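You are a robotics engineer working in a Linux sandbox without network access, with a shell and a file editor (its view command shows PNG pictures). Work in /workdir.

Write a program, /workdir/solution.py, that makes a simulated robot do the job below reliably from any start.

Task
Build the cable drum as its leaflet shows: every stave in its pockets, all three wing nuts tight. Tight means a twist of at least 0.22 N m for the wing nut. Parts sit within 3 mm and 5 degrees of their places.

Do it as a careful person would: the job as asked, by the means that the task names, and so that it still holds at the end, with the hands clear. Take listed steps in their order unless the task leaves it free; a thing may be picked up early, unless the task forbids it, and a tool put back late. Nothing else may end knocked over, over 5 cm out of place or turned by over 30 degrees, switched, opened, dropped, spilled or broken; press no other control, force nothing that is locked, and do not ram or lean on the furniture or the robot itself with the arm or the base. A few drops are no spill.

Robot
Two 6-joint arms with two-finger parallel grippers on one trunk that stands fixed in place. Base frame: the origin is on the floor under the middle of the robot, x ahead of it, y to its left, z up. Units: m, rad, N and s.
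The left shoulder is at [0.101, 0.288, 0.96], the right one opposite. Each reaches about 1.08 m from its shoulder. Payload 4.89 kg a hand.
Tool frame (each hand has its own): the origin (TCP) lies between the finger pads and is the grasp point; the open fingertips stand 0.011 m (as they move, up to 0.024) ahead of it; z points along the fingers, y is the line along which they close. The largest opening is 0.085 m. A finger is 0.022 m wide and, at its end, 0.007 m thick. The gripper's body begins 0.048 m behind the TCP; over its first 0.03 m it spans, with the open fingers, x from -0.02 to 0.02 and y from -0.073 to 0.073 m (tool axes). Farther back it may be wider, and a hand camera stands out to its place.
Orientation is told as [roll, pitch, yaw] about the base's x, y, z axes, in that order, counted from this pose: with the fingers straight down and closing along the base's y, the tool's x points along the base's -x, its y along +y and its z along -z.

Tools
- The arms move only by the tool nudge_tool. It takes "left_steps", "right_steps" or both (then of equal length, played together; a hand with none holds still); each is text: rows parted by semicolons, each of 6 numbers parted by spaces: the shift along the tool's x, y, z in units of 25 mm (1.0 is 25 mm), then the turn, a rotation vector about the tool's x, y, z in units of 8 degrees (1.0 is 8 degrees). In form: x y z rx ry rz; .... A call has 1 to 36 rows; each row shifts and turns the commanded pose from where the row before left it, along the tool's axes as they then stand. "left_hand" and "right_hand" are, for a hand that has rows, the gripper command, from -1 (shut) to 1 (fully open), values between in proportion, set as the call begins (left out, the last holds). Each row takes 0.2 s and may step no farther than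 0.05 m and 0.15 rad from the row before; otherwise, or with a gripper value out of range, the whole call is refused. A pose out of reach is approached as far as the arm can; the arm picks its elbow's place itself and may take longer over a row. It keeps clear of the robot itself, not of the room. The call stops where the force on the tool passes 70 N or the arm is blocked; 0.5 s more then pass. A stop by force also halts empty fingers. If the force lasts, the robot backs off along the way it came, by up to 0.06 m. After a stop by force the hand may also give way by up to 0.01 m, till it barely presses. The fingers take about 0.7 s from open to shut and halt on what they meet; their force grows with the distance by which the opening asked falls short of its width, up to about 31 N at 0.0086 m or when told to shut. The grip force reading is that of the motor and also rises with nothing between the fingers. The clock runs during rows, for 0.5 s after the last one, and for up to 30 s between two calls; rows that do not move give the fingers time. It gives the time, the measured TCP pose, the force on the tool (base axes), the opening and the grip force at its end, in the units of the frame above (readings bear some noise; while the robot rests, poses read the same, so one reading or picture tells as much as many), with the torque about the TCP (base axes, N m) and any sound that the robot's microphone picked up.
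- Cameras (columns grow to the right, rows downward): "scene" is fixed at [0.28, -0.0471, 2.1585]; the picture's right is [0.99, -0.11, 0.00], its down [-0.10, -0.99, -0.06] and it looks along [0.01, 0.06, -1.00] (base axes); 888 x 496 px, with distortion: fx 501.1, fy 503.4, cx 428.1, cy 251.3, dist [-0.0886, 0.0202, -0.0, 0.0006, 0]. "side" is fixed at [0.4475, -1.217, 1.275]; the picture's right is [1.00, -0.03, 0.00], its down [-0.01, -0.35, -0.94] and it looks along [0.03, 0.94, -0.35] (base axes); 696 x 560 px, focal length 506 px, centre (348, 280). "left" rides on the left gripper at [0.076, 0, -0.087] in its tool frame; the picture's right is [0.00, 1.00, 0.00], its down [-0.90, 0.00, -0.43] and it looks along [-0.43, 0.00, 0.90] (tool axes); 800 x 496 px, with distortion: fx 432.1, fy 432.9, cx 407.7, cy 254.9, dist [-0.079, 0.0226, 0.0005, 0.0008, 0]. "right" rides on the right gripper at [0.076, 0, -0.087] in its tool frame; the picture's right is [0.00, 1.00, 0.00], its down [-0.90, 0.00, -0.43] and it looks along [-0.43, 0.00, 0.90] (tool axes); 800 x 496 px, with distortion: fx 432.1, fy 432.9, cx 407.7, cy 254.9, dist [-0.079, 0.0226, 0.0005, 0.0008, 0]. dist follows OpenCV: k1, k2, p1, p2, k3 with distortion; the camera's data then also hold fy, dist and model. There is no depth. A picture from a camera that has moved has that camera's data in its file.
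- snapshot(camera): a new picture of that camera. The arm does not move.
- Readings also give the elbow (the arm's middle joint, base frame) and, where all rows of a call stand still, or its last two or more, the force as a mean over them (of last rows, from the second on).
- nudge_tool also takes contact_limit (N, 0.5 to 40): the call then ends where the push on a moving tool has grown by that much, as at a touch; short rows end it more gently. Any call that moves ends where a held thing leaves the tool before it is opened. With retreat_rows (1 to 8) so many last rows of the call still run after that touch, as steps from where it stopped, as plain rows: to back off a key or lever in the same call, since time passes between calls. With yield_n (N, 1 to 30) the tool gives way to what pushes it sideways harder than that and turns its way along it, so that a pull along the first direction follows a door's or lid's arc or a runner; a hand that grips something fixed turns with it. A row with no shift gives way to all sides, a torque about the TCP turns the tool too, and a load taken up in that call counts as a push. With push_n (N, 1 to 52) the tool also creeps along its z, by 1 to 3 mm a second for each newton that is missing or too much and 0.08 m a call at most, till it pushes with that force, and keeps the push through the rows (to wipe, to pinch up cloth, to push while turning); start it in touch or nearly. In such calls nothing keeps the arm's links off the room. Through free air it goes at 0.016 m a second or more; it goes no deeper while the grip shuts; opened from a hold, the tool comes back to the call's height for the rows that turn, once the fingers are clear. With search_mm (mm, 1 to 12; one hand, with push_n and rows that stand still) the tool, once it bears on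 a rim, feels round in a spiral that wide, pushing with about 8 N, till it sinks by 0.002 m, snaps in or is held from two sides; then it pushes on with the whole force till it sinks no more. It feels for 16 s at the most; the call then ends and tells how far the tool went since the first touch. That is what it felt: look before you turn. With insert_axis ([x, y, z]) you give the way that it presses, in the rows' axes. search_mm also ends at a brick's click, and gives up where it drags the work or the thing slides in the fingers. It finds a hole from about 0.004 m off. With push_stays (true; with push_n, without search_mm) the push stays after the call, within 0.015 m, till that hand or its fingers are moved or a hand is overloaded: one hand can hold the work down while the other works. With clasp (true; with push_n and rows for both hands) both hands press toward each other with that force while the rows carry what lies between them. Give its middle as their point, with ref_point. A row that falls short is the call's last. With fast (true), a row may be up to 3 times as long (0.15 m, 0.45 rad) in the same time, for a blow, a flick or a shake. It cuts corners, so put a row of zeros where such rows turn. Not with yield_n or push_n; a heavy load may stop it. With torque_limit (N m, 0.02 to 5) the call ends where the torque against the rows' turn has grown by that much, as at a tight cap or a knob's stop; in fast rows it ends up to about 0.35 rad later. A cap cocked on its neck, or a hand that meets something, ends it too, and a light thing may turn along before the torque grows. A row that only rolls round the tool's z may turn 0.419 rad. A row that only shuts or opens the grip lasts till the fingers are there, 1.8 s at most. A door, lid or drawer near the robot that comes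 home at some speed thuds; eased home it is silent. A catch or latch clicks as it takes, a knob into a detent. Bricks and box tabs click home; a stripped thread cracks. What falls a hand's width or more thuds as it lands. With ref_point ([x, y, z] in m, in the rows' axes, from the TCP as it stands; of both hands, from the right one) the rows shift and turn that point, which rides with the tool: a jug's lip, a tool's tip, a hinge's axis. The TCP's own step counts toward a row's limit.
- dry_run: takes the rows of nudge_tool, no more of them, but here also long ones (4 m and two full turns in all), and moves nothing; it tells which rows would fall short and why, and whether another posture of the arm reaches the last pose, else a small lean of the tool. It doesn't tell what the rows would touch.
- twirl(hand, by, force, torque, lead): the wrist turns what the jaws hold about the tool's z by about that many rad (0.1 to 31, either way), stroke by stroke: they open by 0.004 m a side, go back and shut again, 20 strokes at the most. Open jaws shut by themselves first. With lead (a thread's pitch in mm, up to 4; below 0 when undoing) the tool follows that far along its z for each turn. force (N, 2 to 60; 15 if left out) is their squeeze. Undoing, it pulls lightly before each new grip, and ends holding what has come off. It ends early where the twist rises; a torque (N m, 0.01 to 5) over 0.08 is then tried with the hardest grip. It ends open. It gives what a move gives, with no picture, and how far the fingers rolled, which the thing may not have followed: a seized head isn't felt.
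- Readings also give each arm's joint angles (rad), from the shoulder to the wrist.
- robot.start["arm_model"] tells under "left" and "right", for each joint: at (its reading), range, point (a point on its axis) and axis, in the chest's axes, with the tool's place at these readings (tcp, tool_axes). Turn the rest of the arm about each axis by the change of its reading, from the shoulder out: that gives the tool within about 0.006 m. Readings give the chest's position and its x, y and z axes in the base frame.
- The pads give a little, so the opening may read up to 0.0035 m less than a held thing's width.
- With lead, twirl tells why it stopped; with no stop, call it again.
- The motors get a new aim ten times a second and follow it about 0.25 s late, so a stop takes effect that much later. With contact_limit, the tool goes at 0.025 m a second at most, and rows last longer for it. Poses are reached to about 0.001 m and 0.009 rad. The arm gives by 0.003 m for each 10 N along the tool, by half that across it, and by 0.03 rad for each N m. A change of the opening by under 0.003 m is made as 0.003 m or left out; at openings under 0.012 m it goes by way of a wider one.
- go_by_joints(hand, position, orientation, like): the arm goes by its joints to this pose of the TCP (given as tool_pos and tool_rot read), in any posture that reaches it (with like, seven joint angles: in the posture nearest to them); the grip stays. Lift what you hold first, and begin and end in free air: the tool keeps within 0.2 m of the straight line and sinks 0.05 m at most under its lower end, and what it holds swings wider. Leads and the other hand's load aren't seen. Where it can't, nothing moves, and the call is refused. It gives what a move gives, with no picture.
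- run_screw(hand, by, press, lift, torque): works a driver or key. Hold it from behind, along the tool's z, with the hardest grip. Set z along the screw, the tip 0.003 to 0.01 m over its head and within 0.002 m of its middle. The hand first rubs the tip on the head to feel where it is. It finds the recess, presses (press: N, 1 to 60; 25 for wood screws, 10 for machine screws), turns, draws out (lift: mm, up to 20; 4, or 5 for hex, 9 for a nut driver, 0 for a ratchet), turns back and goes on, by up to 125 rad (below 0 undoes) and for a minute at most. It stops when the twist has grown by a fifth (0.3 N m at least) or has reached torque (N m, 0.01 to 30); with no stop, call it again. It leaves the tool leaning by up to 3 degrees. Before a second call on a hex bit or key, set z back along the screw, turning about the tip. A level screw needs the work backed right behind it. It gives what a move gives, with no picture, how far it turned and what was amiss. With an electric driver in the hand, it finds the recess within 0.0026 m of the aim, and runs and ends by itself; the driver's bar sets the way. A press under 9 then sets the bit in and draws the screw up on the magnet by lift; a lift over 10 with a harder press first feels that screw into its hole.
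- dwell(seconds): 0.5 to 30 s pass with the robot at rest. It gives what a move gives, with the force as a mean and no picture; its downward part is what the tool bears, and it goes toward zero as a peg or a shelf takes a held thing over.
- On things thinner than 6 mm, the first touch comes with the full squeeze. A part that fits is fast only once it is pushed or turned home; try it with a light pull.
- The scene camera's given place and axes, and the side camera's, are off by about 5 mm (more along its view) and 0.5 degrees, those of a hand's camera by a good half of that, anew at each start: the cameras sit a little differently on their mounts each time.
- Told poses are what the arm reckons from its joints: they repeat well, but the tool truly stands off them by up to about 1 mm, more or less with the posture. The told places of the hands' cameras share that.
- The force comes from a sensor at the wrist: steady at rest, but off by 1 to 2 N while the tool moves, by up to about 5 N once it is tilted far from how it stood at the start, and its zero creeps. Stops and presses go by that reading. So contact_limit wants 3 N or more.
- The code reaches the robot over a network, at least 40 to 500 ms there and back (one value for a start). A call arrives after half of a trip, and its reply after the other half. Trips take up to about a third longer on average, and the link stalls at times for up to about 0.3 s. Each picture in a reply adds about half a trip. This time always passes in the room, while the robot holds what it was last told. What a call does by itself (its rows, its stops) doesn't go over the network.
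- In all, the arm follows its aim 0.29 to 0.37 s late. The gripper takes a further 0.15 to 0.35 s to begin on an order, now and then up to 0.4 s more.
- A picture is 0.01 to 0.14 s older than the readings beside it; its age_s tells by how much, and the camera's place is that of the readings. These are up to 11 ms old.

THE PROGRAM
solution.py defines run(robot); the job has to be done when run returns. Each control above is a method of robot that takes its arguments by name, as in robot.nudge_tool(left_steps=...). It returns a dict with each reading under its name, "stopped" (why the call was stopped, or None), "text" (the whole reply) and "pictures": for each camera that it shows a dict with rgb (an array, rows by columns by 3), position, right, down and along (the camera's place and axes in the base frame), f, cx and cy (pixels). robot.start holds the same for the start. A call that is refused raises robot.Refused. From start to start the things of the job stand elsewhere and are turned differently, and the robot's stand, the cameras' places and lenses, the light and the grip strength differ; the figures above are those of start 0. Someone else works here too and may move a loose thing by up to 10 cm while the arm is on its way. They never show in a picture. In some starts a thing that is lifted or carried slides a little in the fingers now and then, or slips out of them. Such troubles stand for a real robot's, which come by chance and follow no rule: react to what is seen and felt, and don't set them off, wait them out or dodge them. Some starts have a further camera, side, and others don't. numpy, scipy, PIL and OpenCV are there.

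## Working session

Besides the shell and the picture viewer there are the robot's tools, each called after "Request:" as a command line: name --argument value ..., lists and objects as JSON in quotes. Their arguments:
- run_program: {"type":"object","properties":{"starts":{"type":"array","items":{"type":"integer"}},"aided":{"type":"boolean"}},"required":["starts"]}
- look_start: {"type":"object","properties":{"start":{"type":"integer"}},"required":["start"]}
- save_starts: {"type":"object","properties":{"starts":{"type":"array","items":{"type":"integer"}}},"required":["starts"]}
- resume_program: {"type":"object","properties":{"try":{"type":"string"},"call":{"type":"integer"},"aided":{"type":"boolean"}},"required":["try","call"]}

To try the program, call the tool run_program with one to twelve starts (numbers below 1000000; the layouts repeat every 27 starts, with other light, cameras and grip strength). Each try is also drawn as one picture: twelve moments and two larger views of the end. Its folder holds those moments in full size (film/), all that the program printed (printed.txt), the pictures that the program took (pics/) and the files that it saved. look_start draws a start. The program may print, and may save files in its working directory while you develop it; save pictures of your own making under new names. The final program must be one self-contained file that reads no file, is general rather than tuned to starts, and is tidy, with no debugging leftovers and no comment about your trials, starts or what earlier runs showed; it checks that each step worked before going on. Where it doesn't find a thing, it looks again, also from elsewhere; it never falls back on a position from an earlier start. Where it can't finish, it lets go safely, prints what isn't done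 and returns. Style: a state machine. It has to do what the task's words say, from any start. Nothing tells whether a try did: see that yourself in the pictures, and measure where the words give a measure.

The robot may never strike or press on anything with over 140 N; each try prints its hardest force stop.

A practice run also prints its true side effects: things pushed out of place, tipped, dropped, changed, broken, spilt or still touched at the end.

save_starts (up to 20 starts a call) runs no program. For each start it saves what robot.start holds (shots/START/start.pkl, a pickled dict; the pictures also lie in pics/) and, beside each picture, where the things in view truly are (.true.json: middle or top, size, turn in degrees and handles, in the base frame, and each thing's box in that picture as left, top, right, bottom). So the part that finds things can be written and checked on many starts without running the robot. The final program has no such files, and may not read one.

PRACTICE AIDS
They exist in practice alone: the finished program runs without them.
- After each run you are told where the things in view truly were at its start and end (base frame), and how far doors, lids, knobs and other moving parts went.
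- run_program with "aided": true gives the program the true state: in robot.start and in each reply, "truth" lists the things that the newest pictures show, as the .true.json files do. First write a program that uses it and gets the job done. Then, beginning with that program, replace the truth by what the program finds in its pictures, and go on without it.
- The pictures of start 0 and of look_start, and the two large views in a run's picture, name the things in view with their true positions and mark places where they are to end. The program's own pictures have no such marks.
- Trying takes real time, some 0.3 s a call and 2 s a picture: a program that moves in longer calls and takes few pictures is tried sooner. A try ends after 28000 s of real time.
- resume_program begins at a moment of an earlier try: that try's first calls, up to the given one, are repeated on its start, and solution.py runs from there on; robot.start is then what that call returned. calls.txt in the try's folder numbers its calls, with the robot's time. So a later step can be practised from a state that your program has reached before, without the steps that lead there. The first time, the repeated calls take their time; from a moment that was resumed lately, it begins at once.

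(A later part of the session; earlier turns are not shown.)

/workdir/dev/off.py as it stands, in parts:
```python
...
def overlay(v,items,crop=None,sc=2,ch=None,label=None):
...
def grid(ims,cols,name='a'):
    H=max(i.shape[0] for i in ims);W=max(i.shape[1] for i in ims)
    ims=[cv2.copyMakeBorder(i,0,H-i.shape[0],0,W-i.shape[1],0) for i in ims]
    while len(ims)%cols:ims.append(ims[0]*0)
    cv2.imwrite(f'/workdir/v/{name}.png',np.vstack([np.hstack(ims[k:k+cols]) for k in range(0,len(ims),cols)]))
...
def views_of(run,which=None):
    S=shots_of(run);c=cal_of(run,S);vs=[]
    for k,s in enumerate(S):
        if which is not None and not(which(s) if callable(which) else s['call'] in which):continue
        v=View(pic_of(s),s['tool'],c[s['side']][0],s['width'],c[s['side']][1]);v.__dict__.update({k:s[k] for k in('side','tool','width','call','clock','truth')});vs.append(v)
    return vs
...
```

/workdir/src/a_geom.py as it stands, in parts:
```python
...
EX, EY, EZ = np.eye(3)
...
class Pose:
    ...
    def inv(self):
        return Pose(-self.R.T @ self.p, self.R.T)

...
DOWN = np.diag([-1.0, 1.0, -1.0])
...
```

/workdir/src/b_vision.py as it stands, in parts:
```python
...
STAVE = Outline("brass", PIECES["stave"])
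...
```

Request:
run_program --starts '[3,4,5,7,8,10,11,12]' --aided true

```text
start 3: the program ran to its end; ended at 778 s after 401 calls; force stops 0; side effects: none; picture: runs/012_start3/film.png
truly, at the start (base frame, m): bolted drum flange middle [0.858, -0.061, 0.806], turned 96.0 degrees; bushed drum flange middle [0.81, -0.355, 0.783], turned -90.0 degrees; drum stave middle [0.82, 0.163, 0.796], turned -90.0 degrees; drum stave middle [0.82, 0.235, 0.796], turned -90.0 degrees; drum stave middle [0.82, 0.307, 0.796], turned -90.0 degrees; drum stave middle [0.875, 0.163, 0.796], turned -90.0 degrees; drum stave middle [0.875, 0.235, 0.796], turned -90.0 degrees; drum stave middle [0.875, 0.307, 0.796], turned -90.0 degrees; drum stave middle [0.93, 0.163, 0.796], turned -90.0 degrees; drum stave middle [0.93, 0.235, 0.796], turned -90.0 degrees; drum stave middle [0.93, 0.307, 0.796], turned -90.0 degrees; thick washer middle [0.638, 0.218, 0.744], turned 69.0 degrees; thick washer middle [0.646, -0.13, 0.744], turned -47.0 degrees; thick washer middle [0.993, 0.174, 0.744], turned 69.0 degrees; wing nut middle [0.722, 0.107, 0.748], turned -172.0 degrees; wing nut middle [0.867, 0.117, 0.748], turned -9.0 degrees
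truly, at the end (base frame, m): bolted drum flange middle [0.747, -0.012, 0.806], turned 72.0 degrees; bushed drum flange middle [0.747, -0.012, 0.854], turned -48.0 degrees; drum stave middle [0.818, -0.036, 0.797], turned -109.0 degrees; drum stave middle [0.786, -0.076, 0.797], turned -148.0 degrees; drum stave middle [0.735, -0.087, 0.797], turned 172.0 degrees; drum stave middle [0.732, 0.062, 0.797], turned 12.0 degrees; drum stave middle [0.783, 0.054, 0.797], turned -28.0 degrees; drum stave middle [0.816, 0.016, 0.797], turned -68.0 degrees; drum stave middle [0.69, -0.062, 0.797], turned -48.0 degrees; drum stave middle [0.671, -0.014, 0.797], turned -88.0 degrees; drum stave middle [0.688, 0.035, 0.797], turned -128.0 degrees; thick washer middle [0.7, 0.004, 0.858], turned -73.0 degrees; thick washer middle [0.784, 0.021, 0.858], turned -57.0 degrees; thick washer middle [0.756, -0.06, 0.858], turned -134.0 degrees; wing nut middle [0.784, 0.021, 0.872], turned 81.0 degrees; wing nut middle [0.867, 0.117, 0.748], turned -9.0 degrees
[186] SET_COVER: the top flange does not sit on the drum
[203] SURVEY: a flange is not in sight
[343] STAGE: the nut is not where it was
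[363] SURVEY: a flange is not in sight
[381] STAGE: the nut is not where it was
[401] SURVEY: a flange is not in sight
t 778.0 real 1295

start 4: the program ran to its end; ended at 605 s after 365 calls; force stops 0; side effects: none; picture: runs/012_start4/film.png
truly, at the start (base frame, m): bolted drum flange middle [0.845, -0.031, 0.806], turned -104.0 degrees; bushed drum flange middle [0.81, -0.355, 0.783], turned -90.0 degrees; drum stave middle [0.82, 0.163, 0.796], turned -90.0 degrees; drum stave middle [0.82, 0.235, 0.796], turned -90.0 degrees; drum stave middle [0.82, 0.307, 0.796], turned -90.0 degrees; drum stave middle [0.875, 0.163, 0.796], turned -90.0 degrees; drum stave middle [0.875, 0.235, 0.796], turned -90.0 degrees; drum stave middle [0.875, 0.307, 0.796], turned -90.0 degrees; drum stave middle [0.93, 0.163, 0.796], turned -90.0 degrees; drum stave middle [0.93, 0.235, 0.796], turned -90.0 degrees; drum stave middle [0.93, 0.307, 0.796], turned -90.0 degrees; thick washer middle [0.728, 0.194, 0.744], turned 110.0 degrees; thick washer middle [0.639, -0.08, 0.744], turned 151.0 degrees; thick washer middle [0.676, 0.259, 0.744], turned -166.0 degrees; wing nut middle [0.807, 0.426, 0.748], turned 37.0 degrees; wing nut middle [0.635, 0.315, 0.748], turned -168.0 degrees
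truly, at the end (base frame, m): bolted drum flange middle [0.751, -0.001, 0.806], turned -74.0 degrees; bushed drum flange middle [0.809, -0.355, 0.783], turned -90.0 degrees; drum stave middle [0.825, -0.006, 0.797], turned -93.0 degrees; drum stave middle [0.804, -0.053, 0.797], turned 46.0 degrees; drum stave middle [0.759, -0.075, 0.797], turned 6.0 degrees; drum stave middle [0.718, 0.067, 0.797], turned 27.0 degrees; drum stave middle [0.769, 0.072, 0.797], turned -14.0 degrees; drum stave middle [0.812, 0.043, 0.797], turned -54.0 degrees; drum stave middle [0.709, -0.064, 0.797], turned 146.0 degrees; drum stave middle [0.678, -0.022, 0.797], turned -73.0 degrees; drum stave middle [0.682, 0.029, 0.797], turned -114.0 degrees; thick washer middle [0.728, 0.194, 0.744], turned 110.0 degrees; thick washer middle [0.647, -0.249, 0.744], turned 136.0 degrees; thick washer middle [0.676, 0.259, 0.744], turned -166.0 degrees; wing nut middle [0.807, 0.426, 0.748], turned 37.0 degrees; wing nut middle [0.635, 0.315, 0.748], turned -168.0 degrees
[108] SET_STAVE: the stave does not go into its place
[218] SET_STAVE: the stave does not go into its place
[223] RECOVER: something is in the way of the stave
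[228] RECOVER: something is in the way of the stave
[233] RECOVER: something is in the way of the stave
[365] SET_COVER: the cover has slipped
t 605.0 real 1006

start 5: the program ran to its end; ended at 575 s after 320 calls; force stops 0; side effects: none; picture: runs/012_start5/film.png
truly, at the start (base frame, m): bolted drum flange middle [0.784, -0.068, 0.806], turned -84.0 degrees; bushed drum flange middle [0.81, -0.355, 0.783], turned -90.0 degrees; drum stave middle [0.82, 0.163, 0.796], turned -90.0 degrees; drum stave middle [0.82, 0.235, 0.796], turned -90.0 degrees; drum stave middle [0.82, 0.307, 0.796], turned -90.0 degrees; drum stave middle [0.875, 0.163, 0.796], turned -90.0 degrees; drum stave middle [0.875, 0.235, 0.796], turned -90.0 degrees; drum stave middle [0.875, 0.307, 0.796], turned -90.0 degrees; drum stave middle [0.93, 0.163, 0.796], turned -90.0 degrees; drum stave middle [0.93, 0.235, 0.796], turned -90.0 degrees; drum stave middle [0.93, 0.307, 0.796], turned -90.0 degrees; thick washer middle [0.746, 0.225, 0.744], turned 52.0 degrees; thick washer middle [0.763, 0.37, 0.744], turned 114.0 degrees; thick washer middle [1.049, 0.148, 0.744], turned -80.0 degrees; wing nut middle [0.791, 0.107, 0.748], turned -166.0 degrees; wing nut middle [0.671, 0.203, 0.748], turned 59.0 degrees
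truly, at the end (base frame, m): bolted drum flange middle [0.747, -0.005, 0.806], turned -85.0 degrees; bushed drum flange middle [0.747, -0.006, 0.854], turned -85.0 degrees; drum stave middle [0.819, -0.025, 0.797], turned -106.0 degrees; drum stave middle [0.79, -0.067, 0.797], turned -145.0 degrees; drum stave middle [0.74, -0.08, 0.797], turned 175.0 degrees; drum stave middle [0.728, 0.067, 0.797], turned 15.0 degrees; drum stave middle [0.779, 0.062, 0.797], turned -25.0 degrees; drum stave middle [0.815, 0.026, 0.797], turned -65.0 degrees; drum stave middle [0.694, -0.059, 0.797], turned -45.0 degrees; drum stave middle [0.672, -0.012, 0.797], turned -85.0 degrees; drum stave middle [0.685, 0.038, 0.797], turned -125.0 degrees; thick washer middle [0.746, 0.225, 0.744], turned 52.0 degrees; thick washer middle [0.762, 0.372, 0.744], turned 103.0 degrees; thick washer middle [1.049, 0.148, 0.744], turned -80.0 degrees; wing nut middle [0.66, 0.275, 0.748], turned -168.0 degrees; wing nut middle [0.671, 0.203, 0.748], turned 59.0 degrees
[163] SET_STAVE: the stave does not go into its place
[168] RECOVER: something is in the way of the stave
[173] RECOVER: something is in the way of the stave
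[279] SET_WASHER: the washer has slipped
[300] SET_WASHER: the washer has slipped
[320] SURVEY: a flange is not in sight
t 574.8 real 904

start 7: the program ran to its end; ended at 476 s after 203 calls; force stops 0; side effects: cd stave2 is still touched; picture: runs/012_start7/film.png
truly, at the start (base frame, m): bolted drum flange middle [0.831, -0.072, 0.806], turned -85.0 degrees; bushed drum flange middle [0.81, -0.355, 0.783], turned -90.0 degrees; drum stave middle [0.82, 0.163, 0.796], turned -90.0 degrees; drum stave middle [0.82, 0.235, 0.796], turned -90.0 degrees; drum stave middle [0.82, 0.307, 0.796], turned -90.0 degrees; drum stave middle [0.875, 0.163, 0.796], turned -90.0 degrees; drum stave middle [0.875, 0.235, 0.796], turned -90.0 degrees; drum stave middle [0.875, 0.307, 0.796], turned -90.0 degrees; drum stave middle [0.93, 0.163, 0.796], turned -90.0 degrees; drum stave middle [0.93, 0.235, 0.796], turned -90.0 degrees; drum stave middle [0.93, 0.307, 0.796], turned -90.0 degrees; thick washer middle [1.089, 0.265, 0.744], turned 110.0 degrees; thick washer middle [0.706, 0.348, 0.744], turned -156.0 degrees; thick washer middle [0.682, 0.256, 0.744], turned 19.0 degrees; wing nut middle [0.617, 0.201, 0.748], turned -31.0 degrees; wing nut middle [0.731, 0.175, 0.748], turned -45.0 degrees
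truly, at the end (base frame, m): bolted drum flange middle [0.752, -0.003, 0.806], turned -74.0 degrees; bushed drum flange middle [0.81, -0.355, 0.783], turned -90.0 degrees; drum stave middle [0.82, 0.163, 0.796], turned -90.0 degrees; drum stave middle [0.82, 0.235, 0.796], turned -90.0 degrees; drum stave middle [0.759, -0.078, 0.937], turned 6.0 degrees; drum stave middle [0.875, 0.163, 0.796], turned -90.0 degrees; drum stave middle [0.875, 0.235, 0.796], turned -90.0 degrees; drum stave middle [0.875, 0.307, 0.796], turned -90.0 degrees; drum stave middle [0.93, 0.163, 0.796], turned -90.0 degrees; drum stave middle [0.93, 0.235, 0.796], turned -90.0 degrees; drum stave middle [0.93, 0.307, 0.796], turned -90.0 degrees; thick washer middle [0.706, 0.348, 0.744], turned -156.0 degrees; thick washer middle [0.682, 0.256, 0.744], turned 19.0 degrees; wing nut middle [0.617, 0.201, 0.748], turned -31.0 degrees; wing nut middle [0.731, 0.197, 0.75], turned 135.0 degrees; wing nut middle [0.641, 0.312, 0.75], turned 91.0 degrees
[60] SET_STAVE: the base flange is not where it was
[96] SET_STAVE: the base flange is not where it was
[129] SET_STAVE: the base flange is not where it was
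[165] SET_STAVE: the base flange is not where it was
[171] RECOVER: something is in the way of the stave
[203] SET_STAVE: the base flange is not where it was
t 474.9 real 746

start 8: the program ran to its end; ended at 1090 s after 523 calls; force stops 0; side effects: none; picture: runs/012_start8/film.png
truly, at the start (base frame, m): bolted drum flange middle [0.846, -0.067, 0.806], turned -101.0 degrees; bushed drum flange middle [0.81, -0.355, 0.783], turned -90.0 degrees; drum stave middle [0.82, 0.163, 0.796], turned -90.0 degrees; drum stave middle [0.82, 0.235, 0.796], turned -90.0 degrees; drum stave middle [0.82, 0.307, 0.796], turned -90.0 degrees; drum stave middle [0.875, 0.163, 0.796], turned -90.0 degrees; drum stave middle [0.875, 0.235, 0.796], turned -90.0 degrees; drum stave middle [0.875, 0.307, 0.796], turned -90.0 degrees; drum stave middle [0.93, 0.163, 0.796], turned -90.0 degrees; drum stave middle [0.93, 0.235, 0.796], turned -90.0 degrees; drum stave middle [0.93, 0.307, 0.796], turned -90.0 degrees; thick washer middle [0.656, -0.186, 0.744], turned 106.0 degrees; thick washer middle [0.667, 0.12, 0.744], turned 124.0 degrees; thick washer middle [1.053, 0.295, 0.744], turned 11.0 degrees; wing nut middle [0.737, 0.143, 0.748], turned -105.0 degrees; wing nut middle [0.705, 0.349, 0.748], turned -20.0 degrees
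truly, at the end (base frame, m): bolted drum flange middle [0.75, 0.004, 0.806], turned -73.0 degrees; bushed drum flange middle [0.75, 0.004, 0.854], turned -73.0 degrees; drum stave middle [0.825, -0.001, 0.797], turned -93.0 degrees; drum stave middle [0.804, -0.048, 0.797], turned -133.0 degrees; drum stave middle [0.758, -0.071, 0.797], turned -173.0 degrees; drum stave middle [0.716, 0.071, 0.797], turned 27.0 degrees; drum stave middle [0.767, 0.077, 0.797], turned -13.0 degrees; drum stave middle [0.81, 0.049, 0.797], turned -53.0 degrees; drum stave middle [0.708, -0.058, 0.797], turned 147.0 degrees; drum stave middle [0.677, -0.017, 0.797], turned -73.0 degrees; drum stave middle [0.681, 0.034, 0.797], turned -114.0 degrees; thick washer middle [0.714, 0.039, 0.858], turned -157.0 degrees; thick washer middle [0.798, 0.018, 0.858], turned -167.0 degrees; thick washer middle [0.738, -0.044, 0.858], turned -95.0 degrees; wing nut middle [0.713, 0.039, 0.872], turned 160.0 degrees; wing nut middle [0.705, 0.349, 0.748], turned -20.0 degrees
[34] STAGE: the nut is not where it was
[300] SET_WASHER: the bolt is not where it was
[408] START_NUT: the nut jams on the bolt
[434] SURVEY: a flange is not in sight
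[505] TIGHTEN_NUT: no nut is seen on the bolt
[523] SURVEY: a flange is not in sight
t 1089.1 real 1838

start 10: the program ran to its end; ended at 821 s after 400 calls; force stops 0; side effects: none; picture: runs/012_start10/film.png
truly, at the start (base frame, m): bolted drum flange middle [0.786, -0.047, 0.806], turned 102.0 degrees; bushed drum flange middle [0.81, -0.355, 0.783], turned -90.0 degrees; drum stave middle [0.82, 0.163, 0.796], turned -90.0 degrees; drum stave middle [0.82, 0.235, 0.796], turned -90.0 degrees; drum stave middle [0.82, 0.307, 0.796], turned -90.0 degrees; drum stave middle [0.875, 0.163, 0.796], turned -90.0 degrees; drum stave middle [0.875, 0.235, 0.796], turned -90.0 degrees; drum stave middle [0.875, 0.307, 0.796], turned -90.0 degrees; drum stave middle [0.93, 0.163, 0.796], turned -90.0 degrees; drum stave middle [0.93, 0.235, 0.796], turned -90.0 degrees; drum stave middle [0.93, 0.307, 0.796], turned -90.0 degrees; thick washer middle [0.777, 0.406, 0.744], turned 126.0 degrees; thick washer middle [0.968, 0.041, 0.744], turned -166.0 degrees; thick washer middle [0.98, 0.2, 0.744], turned 102.0 degrees; wing nut middle [0.643, 0.195, 0.748], turned 16.0 degrees; wing nut middle [0.72, 0.341, 0.748], turned -179.0 degrees
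truly, at the end (base frame, m): bolted drum flange middle [0.752, -0.003, 0.806], turned 122.0 degrees; bushed drum flange middle [0.753, -0.003, 0.854], turned -118.0 degrees; drum stave middle [0.827, -0.014, 0.797], turned -98.0 degrees; drum stave middle [0.803, -0.059, 0.797], turned -138.0 degrees; drum stave middle [0.755, -0.078, 0.797], turned 2.0 degrees; drum stave middle [0.725, 0.067, 0.797], turned 22.0 degrees; drum stave middle [0.776, 0.069, 0.797], turned -18.0 degrees; drum stave middle [0.817, 0.037, 0.797], turned -58.0 degrees; drum stave middle [0.706, -0.061, 0.797], turned 141.0 degrees; drum stave middle [0.679, -0.017, 0.797], turned -78.0 degrees; drum stave middle [0.686, 0.033, 0.797], turned -118.0 degrees; thick washer middle [0.751, 0.048, 0.858], turned -143.0 degrees; thick washer middle [0.797, -0.027, 0.858], turned 40.0 degrees; thick washer middle [0.709, -0.029, 0.858], turned 145.0 degrees; wing nut middle [0.751, 0.047, 0.872], turned -176.0 degrees; wing nut middle [0.72, 0.341, 0.748], turned -179.0 degrees
[27] MOVE_BASE: the base flange is not where it was
[252] STAGE: the fingers missed the nut
[344] TIGHTEN_NUT: the fingers slipped off the wings
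[364] SURVEY: a flange is not in sight
[382] TIGHTEN_NUT: no nut is seen on the bolt
[400] SURVEY: a flange is not in sight
t 820.5 real 1441

start 11: the program ran to its end; ended at 1135 s after 576 calls; force stops 0; side effects: none; picture: runs/012_start11/film.png
truly, at the start (base frame, m): bolted drum flange middle [0.852, 0.019, 0.806], turned -87.0 degrees; bushed drum flange middle [0.81, -0.255, 0.783], turned -90.0 degrees; drum stave middle [0.82, 0.263, 0.796], turned -90.0 degrees; drum stave middle [0.82, 0.335, 0.796], turned -90.0 degrees; drum stave middle [0.82, 0.407, 0.796], turned -90.0 degrees; drum stave middle [0.875, 0.263, 0.796], turned -90.0 degrees; drum stave middle [0.875, 0.335, 0.796], turned -90.0 degrees; drum stave middle [0.875, 0.407, 0.796], turned -90.0 degrees; drum stave middle [0.93, 0.263, 0.796], turned -90.0 degrees; drum stave middle [0.93, 0.335, 0.796], turned -90.0 degrees; drum stave middle [0.93, 0.407, 0.796], turned -90.0 degrees; thick washer middle [0.732, 0.224, 0.744], turned -173.0 degrees; thick washer middle [0.678, 0.263, 0.744], turned 144.0 degrees; thick washer middle [0.752, 0.4, 0.744], turned -10.0 degrees; wing nut middle [0.762, 0.522, 0.748], turned 73.0 degrees; wing nut middle [0.677, 0.424, 0.748], turned 115.0 degrees
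truly, at the end (base frame, m): bolted drum flange middle [0.766, 0.031, 0.806], turned -76.0 degrees; bushed drum flange middle [0.766, 0.031, 0.854], turned -76.0 degrees; drum stave middle [0.84, 0.023, 0.797], turned -96.0 degrees; drum stave middle [0.818, -0.023, 0.797], turned -136.0 degrees; drum stave middle [0.771, -0.043, 0.797], turned -176.0 degrees; drum stave middle [0.736, 0.101, 0.797], turned 24.0 degrees; drum stave middle [0.788, 0.104, 0.797], turned -16.0 degrees; drum stave middle [0.829, 0.074, 0.797], turned 124.0 degrees; drum stave middle [0.722, -0.029, 0.797], turned 144.0 degrees; drum stave middle [0.694, 0.014, 0.797], turned -76.0 degrees; drum stave middle [0.699, 0.065, 0.797], turned -116.0 degrees; thick washer middle [0.753, -0.016, 0.858], turned 172.0 degrees; thick washer middle [0.815, 0.043, 0.858], turned 179.0 degrees; thick washer middle [0.732, 0.068, 0.858], turned 94.0 degrees; wing nut middle [0.752, -0.017, 0.872], turned -36.0 degrees; wing nut middle [0.732, 0.068, 0.872], turned 161.0 degrees
[77] SET_STAVE: the stave has slipped
[249] SET_COVER: the cover does not go into its place
[435] START_NUT: the nut jams on the bolt
[576] The drum is built.
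t 1134.5 real 2144

start 12: the program ran to its end; ended at 640 s after 359 calls; force stops 0; side effects: cd stave7 is still touched; picture: runs/012_start12/film.png
truly, at the start (base frame, m): bolted drum flange middle [0.817, 0.035, 0.806], turned 179.0 degrees; bushed drum flange middle [0.81, -0.255, 0.783], turned -90.0 degrees; drum stave middle [0.82, 0.263, 0.796], turned -90.0 degrees; drum stave middle [0.82, 0.335, 0.796], turned -90.0 degrees; drum stave middle [0.82, 0.407, 0.796], turned -90.0 degrees; drum stave middle [0.875, 0.263, 0.796], turned -90.0 degrees; drum stave middle [0.875, 0.335, 0.796], turned -90.0 degrees; drum stave middle [0.875, 0.407, 0.796], turned -90.0 degrees; drum stave middle [0.93, 0.263, 0.796], turned -90.0 degrees; drum stave middle [0.93, 0.335, 0.796], turned -90.0 degrees; drum stave middle [0.93, 0.407, 0.796], turned -90.0 degrees; thick washer middle [0.735, 0.335, 0.744], turned 144.0 degrees; thick washer middle [0.685, 0.297, 0.744], turned -3.0 degrees; thick washer middle [0.689, 0.455, 0.744], turned -10.0 degrees; wing nut middle [0.717, 0.212, 0.748], turned -75.0 degrees; wing nut middle [0.967, 0.229, 0.748], turned 155.0 degrees
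truly, at the end (base frame, m): bolted drum flange middle [0.772, 0.032, 0.806], turned -176.0 degrees; bushed drum flange middle [0.81, -0.255, 0.783], turned -90.0 degrees; drum stave middle [0.839, 0.0, 0.797], turned -116.0 degrees; drum stave middle [0.802, -0.036, 0.797], turned 25.0 degrees; drum stave middle [0.751, -0.04, 0.797], turned -15.0 degrees; drum stave middle [0.766, 0.107, 0.797], turned -175.0 degrees; drum stave middle [0.815, 0.093, 0.797], turned -35.0 degrees; drum stave middle [0.845, 0.051, 0.797], turned -76.0 degrees; drum stave middle [0.93, 0.263, 0.796], turned -90.0 degrees; drum stave middle [0.93, 0.336, 0.81], turned -90.0 degrees; drum stave middle [0.719, 0.086, 0.797], turned -136.0 degrees; thick washer middle [0.735, 0.335, 0.744], turned 144.0 degrees; thick washer middle [0.685, 0.297, 0.744], turned -3.0 degrees; thick washer middle [0.689, 0.455, 0.744], turned -10.0 degrees; wing nut middle [0.65, 0.233, 0.75], turned 1.0 degrees; wing nut middle [0.967, 0.229, 0.748], turned 155.0 degrees
[108] SET_STAVE: the stave does not go into its place
[238] SET_STAVE: the stave does not go into its place
[344] SET_STAVE: the stave does not go into its place
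[349] RECOVER: something is in the way of the stave
[354] RECOVER: something is in the way of the stave
[359] RECOVER: something is in the way of the stave
t 639.5 real 1004
```

```bash
cd /workdir && cat > dev/around.py <<'E'
import sys,re
run,pat,n=sys.argv[1],sys.argv[2],int(sys.argv[3]);head=int(sys.argv[4]) if len(sys.argv)>4 else n
L=[l.rstrip() for l in open(f'/workdir/runs/{run}/debug.txt') if not l.startswith('        ')]
for i,l in enumerate(L):
    if l.startswith('!!') and re.search(pat,l):
        j=max(k for k in range(i) if L[k].startswith('['));seg=L[j:i+1]
        if len(seg)>n: seg=seg[:head]+['   ...']+seg[len(seg)-(n-head):] if n>head else seg[:head]+seg[-1:]
        print('\n'.join(re.sub(r'\s+',' ',s)[:150] for s in seg))
E
python3 dev/around.py 012_start4 '\[108|\[218' 11 9; python3 dev/around.py 012_start5 '\[163' 10; python3 dev/around.py 012_start12 '\[108' 10;python3 dev/around.py 012_start7 '\[60' 10
```

```text
[44] SET_STAVE t 87.5 real 151 left stave [818.4 306.3 795.4] grasp [818.4 306.3 845.4] [180. 0. -90.]
 [46] track refit d [ 0.3 -0.6 0. ] ang 0.0 sup 0.87 69
 [46] refit stave moved [1.3 1.4 0. ] to [819.8 307.6 795.4] [ 0. 0. 90.1]
 [47] feel False off [ 0.8 -0.2 0.7] F [0.3, -0.1, 0.3] w 0.03 load
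 [54] track check_load d [ 0.9 0.1 -0.4] ang 0.5 sup 0.79 41
 [54] held [ 1. -0. 50.1] [ 180. -0.5 -180. ]
 [54] drum [752.6 0.5 754.4] [ 0. 0. 17.1]
 [58] feel True off [ 0. -0.6 10.2] F [-0.1, -0.2, 1.4] w 0.012 load [762.4 -74.6 800.7]
 [62] feel True off [ 0.7 -0.2 10.4] F [0.8, 0.7, 0.7] w 0.012 load [762.2 -75.4 800.9]
 ...
 [108] feel True off [ 0.2 0.2 17.8] F [-0.8, 0.3, 0.1] w 0.012 load [759.1 -75.6 808.3]
!! [108] SET_STAVE: the stave does not go into its place
[151] SET_STAVE t 255.3 real 469 left stave [818.1 234.3 795.4] grasp [818.1 234.3 845.4] [180. 0. 89.9]
 [153] track refit d [-0.2 1.2 0. ] ang 0.0 sup 0.79 63
 [153] refit stave moved [1.8 0.2 0. ] to [819.9 234.5 795.4] [ 0. 0. 90.]
 [154] feel False off [-0.6 -0.5 0.6] F [0.0, 0.5, 0.4] w 0.03 load
 [159] track check_load d [ 1.4 1.4 -0.4] ang 0.2 sup 0.81 42
 [159] held [ 1.6 0.1 50. ] [180. 0.2 -0. ]
 [159] drum [751.6 -0. 754.4] [ 0. 0. 16.8]
 [161] feel True off [ 0.6 0.7 12.8] F [0.6, 0.6, 1.3] w 0.012 load [807.3 -50.7 803.2]
 [166] feel True off [-0.6 -0.2 13. ] F [2.1, 2.3, 0.5] w 0.012 load [805.2 -53.1 803.4]
 ...
 [218] feel True off [-0.2 -0.9 12.1] F [1.1, -1.5, 1.3] w 0.012 load [806.6 -49.3 802.5]
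!! [218] SET_STAVE: the stave does not go into its place
[108] SET_STAVE t 209.3 real 353 left stave [874.8 161.8 795.4] grasp [874.8 161.8 845.4] [180. 0. 90.1]
 [110] track refit d [0.3 0.1 0. ] ang 0.1 sup 0.79 63
 [110] refit stave moved [0.3 0.1 0. ] to [875.1 161.9 795.4] [ 0. 0. 89.9]
 [111] feel False off [-0.5 0.4 0.5] F [-0.5, 0.2, 0.2] w 0.0296 load
 [115] track check_load d [-0.8 -0. 0.5] ang 0.2 sup 0.87 47
 [115] held [ 0.2 0.2 50.1] [179.9 0.2 0.1]
 [115] drum [748.1 -5.7 754.4] [0. 0. 4.5]
 [117] feel True off [ 0.3 0.2 11.8] F [-0.4, 0.1, 0.9] w 0.012 load [729.4 67.4 802.2]
 [120] feel True off [ 0.5 0.3 11.6] F [0.2, 0.5, 0.6] w 0.012 load [728.8 66.2 802. ]
 [123] feel True off [-1. -0.6 11.7] F [-0.2, 0.1, 0.7] w 0.012 load [729.5 66.8 802.1]
!! [163] SET_STAVE: the stave does not go into its place
[54] SET_STAVE t 111.4 real 191 left stave [819.5 333.9 795.5] grasp [819.5 333.9 845.5] [-180. 0. -90.1]
 [56] track refit d [-0.6 -0.1 0. ] ang 0.1 sup 0.88 69
 [56] refit stave moved [0.4 1.9 0. ] to [819.8 335.7 795.5] [ 0. 0. 90.]
 [57] feel False off [-0.2 0.2 1.1] F [-0.3, -0.6, 0.8] w 0.03 load
 [65] track check_load d [ 1.2 0.6 -0.5] ang 0.3 sup 0.79 41
 [65] held [ 1. -0.1 50.3] [ 179.9 -0.3 -180. ]
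 [65] drum [771.5 32.4 754.5] [ 0. 0. 34.4]
 [67] feel True off [ 0.7 0. 10.2] F [-0.6, 0.0, 1.1] w 0.012 load [803.4 -36.1 800.7]
 [72] feel True off [-0.1 -0.3 17.6] F [0.1, 0.0, 1.1] w 0.012 load [801.8 -37.7 808.1]
 [74] feel True off [-0.3 -0.2 10.2] F [-0.6, -0.1, 1.5] w 0.012 load [803.9 -36.3 800.7]
!! [108] SET_STAVE: the stave does not go into its place
[52] SET_STAVE t 128.2 real 213 left stave [818.9 306.2 795.1] grasp [818.9 306.2 845.1] [180. 0. 90.3]
 [55] track refit d [0.1 0.2 0. ] ang 0.3 sup 0.75 60
 [55] refit stave moved [ 1.1 -0.8 0. ] to [820. 305.5 795.1] [ 0. 0. 90.]
 [56] feel False off [-0.6 0. -0.1] F [-0.3, -0.1, -0.4] w 0.0304 load
 [60] track check_load d [ 1.4 0.1 -0.3] ang 0.4 sup 0.73 41
 [60] held [ 1.4 0. 50.2] [179.9 0.4 -0. ]
!! [60] SET_STAVE: the base flange is not where it was
```

```bash
cd /workdir && cat > /tmp/a8.py <<'E'
exec(open('/workdir/dev/off.py').read())
ims=[]
for run,c in(('012_start4',54),('012_start4',159),('012_start5',115),('012_start12',65),('012_start7',60),('010_start6',101)):
    v=views_of(run,(c,))[0];st=v.tool@Pose(EZ*0.05,DOWN)
    t=min([t for t in v.truth if 'stave' in t['name']],key=lambda t:np.linalg.norm(np.array(t['centre'])-st.p));print(run,c,(v.tool.inv()(t['centre'])*1000).round(1),t['tilt'])
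    ims.append(overlay(v,[(STAVE,st)],sc=1.5 if run!='012_start7' else 0.65,crop=(230,130,590,496) if run!='012_start7' else None,label=run))
grid(ims,3)
E
python3 /tmp/a8.py
```

```text
012_start4 54 [ 0.4  0.5 53.5] 0
012_start4 159 [-0.1  0.5 56.1] 0
012_start5 115 [ 0.3  0.1 49.5] 0
012_start12 65 [ 0.8 -0.4 54.2] 0
012_start7 60 [ 0.9 -0.2 48.8] 0
010_start6 101 [-0.  -0.1 49.9] 0
```

View /workdir/v/a.png

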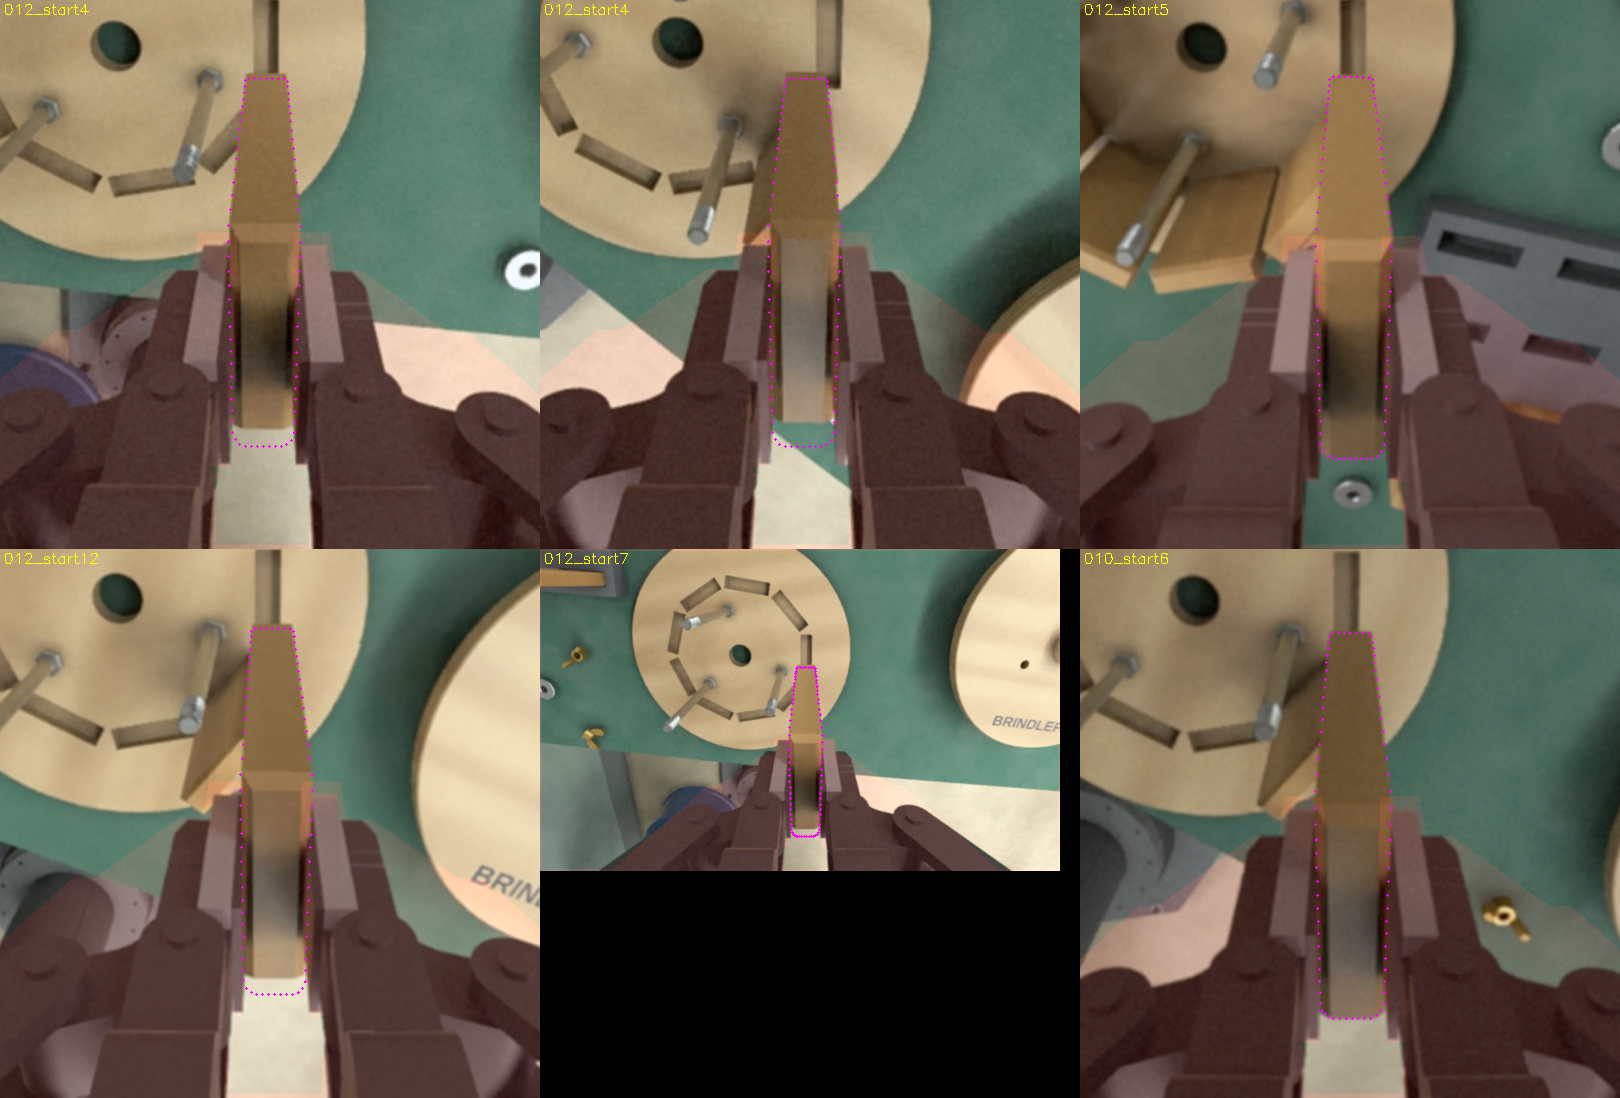

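```bash
cd /workdir; wc -l src/*.py dev/*.py; cat src/a_geom.py
```

```text
   221 src/a_geom.py
   291 src/b_vision.py
   178 src/c_bench.py
   150 src/d_world.py
   183 src/e_plan.py
   158 src/f_arm.py
   382 src/g_job.py
     8 dev/around.py
    73 dev/base.py
     7 dev/build.py
    18 dev/calls.py
     2 dev/cfg.py
    29 dev/e7.py
    35 dev/e8.py
    10 dev/e9.py
    68 dev/fake.py
    82 dev/harness.py
   158 dev/lib.py
    14 dev/mont.py
    64 dev/off.py
    28 dev/vis0.py
    43 dev/vis1.py
  2202 total
"""Build the cable drum: base flange, nine staves, top flange, three washers, three wing nuts."""
import copy
import functools
from collections import namedtuple
from enum import Enum, auto

import cv2
import numpy as np
from scipy.spatial import ConvexHull
from scipy.spatial.transform import Rotation

deg = np.radians
ORIGIN = np.zeros(3)
EX, EY, EZ = np.eye(3)
LEVEL = EX + EY


class Trouble(Exception):
    """A step went wrong; the message says how."""


# ---------------------------------------------------------------- the kit (m)
FLANGE_R, FLANGE_T, AXLE_R = 0.125, 0.015, 0.0128
POCKET_R, POCKET_L, POCKET_W, POCKET_D = 0.0753, 0.047, 0.0129, 0.008
BOLT_CIRCLE, BOLT_R, TIP_R, BOLT_H, HOLE_R, PITCH = 0.0503, 0.004, 0.003, 0.117, 0.0049, 0.00125
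BUSH_R, BUSH_BORE, BUSH_H = 0.020, 0.013, 0.016
STAVE_W, STAVE_T, STAVE_L, BEVEL, BEVEL_L = 0.046, 0.012, 0.100, 0.002, 0.004
RACK_STEP, RACK_HALF, RACK_H, RACK_FLOOR = (0.072, 0.055), (0.105, 0.071), 0.021, 0.006
WASHER_R, WASHER_T, WASHER_BORE = 0.014, 0.008, 0.0045
NUT_SPAN, NUT_R, NUT_H, NUT_WIDEST = 0.038, 0.008, 0.021, 0.0145
COVER_H = STAVE_L - 2 * POCKET_D + FLANGE_T     # top face of the top flange over that of the base
BOLT_OUT = BOLT_H - COVER_H                     # how far the bolts stand out of the top flange


# ---------------------------------------------------------------- poses
def rot(v):
    return Rotation.from_rotvec(v).as_matrix()


def rx(a):
    return rot(EX * a)


def ry(a):
    return rot(EY * a)


def rz(a):
    return rot(EZ * a)


def wrap(a, period=2 * np.pi):
    return (a + period / 2) % period - period / 2


def unit(v):
    return v / np.linalg.norm(v, axis=-1, keepdims=True)


def heading(v):
    return np.arctan2(v[1], v[0])


def outward(a):
    return np.array([np.cos(a), np.sin(a), 0.0])


def angles(n):
    return np.arange(n) * 2 * np.pi / n


def ring(n):
    return np.array([outward(a) for a in angles(n)])


def apart(a, b):
    """Distance over the ground."""
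    return np.linalg.norm(np.asarray(a)[..., :2] - np.asarray(b)[..., :2], axis=-1)


def swing(a, b):
    """Rotation vector of the shortest turn from direction a to direction b."""
    axis = np.cross(a, b)
    s = np.linalg.norm(axis)
    return np.zeros(3) if s < 1e-9 else axis / s * np.arctan2(s, a @ b)


def box(xs, ys, zs):
    return np.array([[x, y, z] for x in xs for y in ys for z in zs], float)


def cylinder(radius, low, high, centre=ORIGIN, n=24):
    return np.r_[ring(n) * radius + EZ * low, ring(n) * radius + EZ * high] + centre


class Pose:
    def __init__(self, p=(0, 0, 0), R=None):
        self.p = np.array(p, float)
        self.R = np.eye(3) if R is None else R

    def __matmul__(self, other):
        return Pose(self.p + self.R @ other.p, self.R @ other.R)

    def __call__(self, points):
        return np.asarray(points, float) @ self.R.T + self.p

    def inv(self):
        return Pose(-self.R.T @ self.p, self.R.T)

    def moved(self, shift):
        return Pose(self.p + shift, self.R)

    def at_height(self, z):
        return Pose([self.p[0], self.p[1], z], self.R)

    def raised(self, by):
        return self.moved(EZ * by)

    def spun(self, angle):
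        return Pose(self.p, self.R @ rz(angle))

    def nudged(self, twist):
        return self @ Pose(twist[:3], rot(twist[3:]))

    def angle_to(self, other):
        return Rotation.from_matrix(self.R.T @ other.R).magnitude()

    @property
    def yaw(self):
        return heading(self.R[:, 0])

    @property
    def lean(self):
        """Angle of the z axis to the vertical, whichever way it points."""
        return np.arccos(min(1.0, abs(self.R[2, 2])))


# A flange's pose: the middle of its top face, with x toward a bolt or a bolt hole.
BOLTS = ring(3) * BOLT_CIRCLE
POCKETS = [Pose(outward(a) * POCKET_R + EZ * (STAVE_L / 2 - POCKET_D), rz(a + np.pi / 2)) for a in angles(9) + deg(20)]
SLOTS = [Pose([i * RACK_STEP[0], j * RACK_STEP[1], RACK_FLOOR + STAVE_L / 2]) for j in (-1, 0, 1) for i in (-1, 0, 1)]


# ---------------------------------------------------------------- the robot
DOWN = np.diag([-1.0, 1.0, -1.0])
MIRROR = {"right": np.eye(3), "left": np.diag([1.0, -1.0, 1.0])}
ARM_BASE = np.array([0.06, -0.42, 0.96])        # of the right arm; the left one mirrors it
SIDE, WRIST, HAND = 0.134, 0.100, 0.242
STRETCH, ROLL_LIMIT = 0.808, 2.95
OPEN, FINGER_HALF = 0.085, 0.011
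CAMERA = Pose([0.076, 0, -0.087], ry(-np.arctan2(0.4306, 0.9025)) @ rz(np.pi / 2))


def facing(yaw=0.0, tilt=0.0):
    """Fingers down, then tilted toward the heading yaw; the camera rides on the side away from it."""
    return rz(yaw) @ ry(-tilt) @ DOWN


def fingertip(width):
    """How far the fingertips stand ahead of the TCP at this opening."""
    return np.sqrt(0.05715 ** 2 - (width / 2 - 0.0056) ** 2) - 0.0322


def finger_solids(width):
    """Pads, fingers and links as convex solids in the tool frame."""
    half, tip = width / 2, fingertip(width)
    solids = []
    for s in (1, -1):
        solids += [box((-FINGER_HALF, FINGER_HALF), (s * half, s * (half + 0.0068)), (tip - 0.038, tip)),
                   np.r_[box((-0.008, 0.008), (s * (half + 0.005), s * (half + 0.012)), (tip - 0.009,)),
                         box((-0.014, 0.014), (s * (half + 0.003), s * (half + 0.022)), (tip - 0.052, tip - 0.036))],
                   np.r_[box((-0.02, 0.02), (s * (half + 0.002), s * (half + 0.022)), (tip - 0.055, tip - 0.043)),
                         box((-0.014, 0.014), (s * 0.03, s * (0.052 + half / 2)), (-0.065,))]]
    return solids


BODY = [box((-0.02, 0.02), (-0.073, 0.073), (-0.078, -0.048)), box((-0.055, 0.045), (-0.045, 0.045), (-0.16, -0.078)),
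        CAMERA(box((-0.024, 0.024), (-0.024, 0.024), (-0.03, 0.003))), box((-0.05, 0.05), (-0.05, 0.05), (-0.3, -0.16))]

Posture = namedtuple("Posture", "stretch pitch bend roll wrists")


def posture(side, pose):
    """Elbow-up inverse kinematics, as far as planning needs it."""
    flip = MIRROR[side]
    R = flip @ pose.R @ flip
    outer = flip @ pose.p - HAND * R[:, 2]
    w = outer - ARM_BASE
    pan = heading(w) - np.arcsin(min(1.0, SIDE / np.hypot(w[0], w[1])))
    ahead, across = outward(pan), outward(pan + np.pi / 2)
    bend = np.arccos(np.clip(R[:, 2] @ across, -1, 1))
    dip = np.arctan2(-R[:, 2] @ ahead, -R[2, 2])
    link = ahead * np.cos(dip) - EZ * np.sin(dip)
    inner = outer - WRIST * link
    stretch = np.hypot((inner - ARM_BASE) @ ahead, inner[2] - ARM_BASE[2])
    roll = np.arctan2(R[:, 1] @ link, -R[:, 0] @ link) * flip[1, 1]
    return Posture(stretch, dip, bend, roll, np.array([outer, inner, inner - SIDE * across]) @ flip)


def reachable(side, pose):
    q = posture(side, pose)
    return 0.3 < q.stretch < STRETCH and abs(q.roll) < ROLL_LIMIT and 0.45 < q.bend < 2.7 and -1.2 < q.pitch < 0.9


def drawn_in(side, pose):
    """The pose, drawn toward the arm's base as far as its reach demands."""
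    inward = unit((MIRROR[side] @ ARM_BASE - pose.p) * LEVEL)
    for _ in range(5):
        excess = posture(side, pose).stretch - STRETCH
        if excess < 0:
            break
        pose = pose.moved(inward * (excess + 0.001))
    return pose


def distance_from(side, points):
    return apart(points, MIRROR[side] @ ARM_BASE)


def sides_by_distance(point):
    return sorted(MIRROR, key=lambda side: distance_from(side, point))
```

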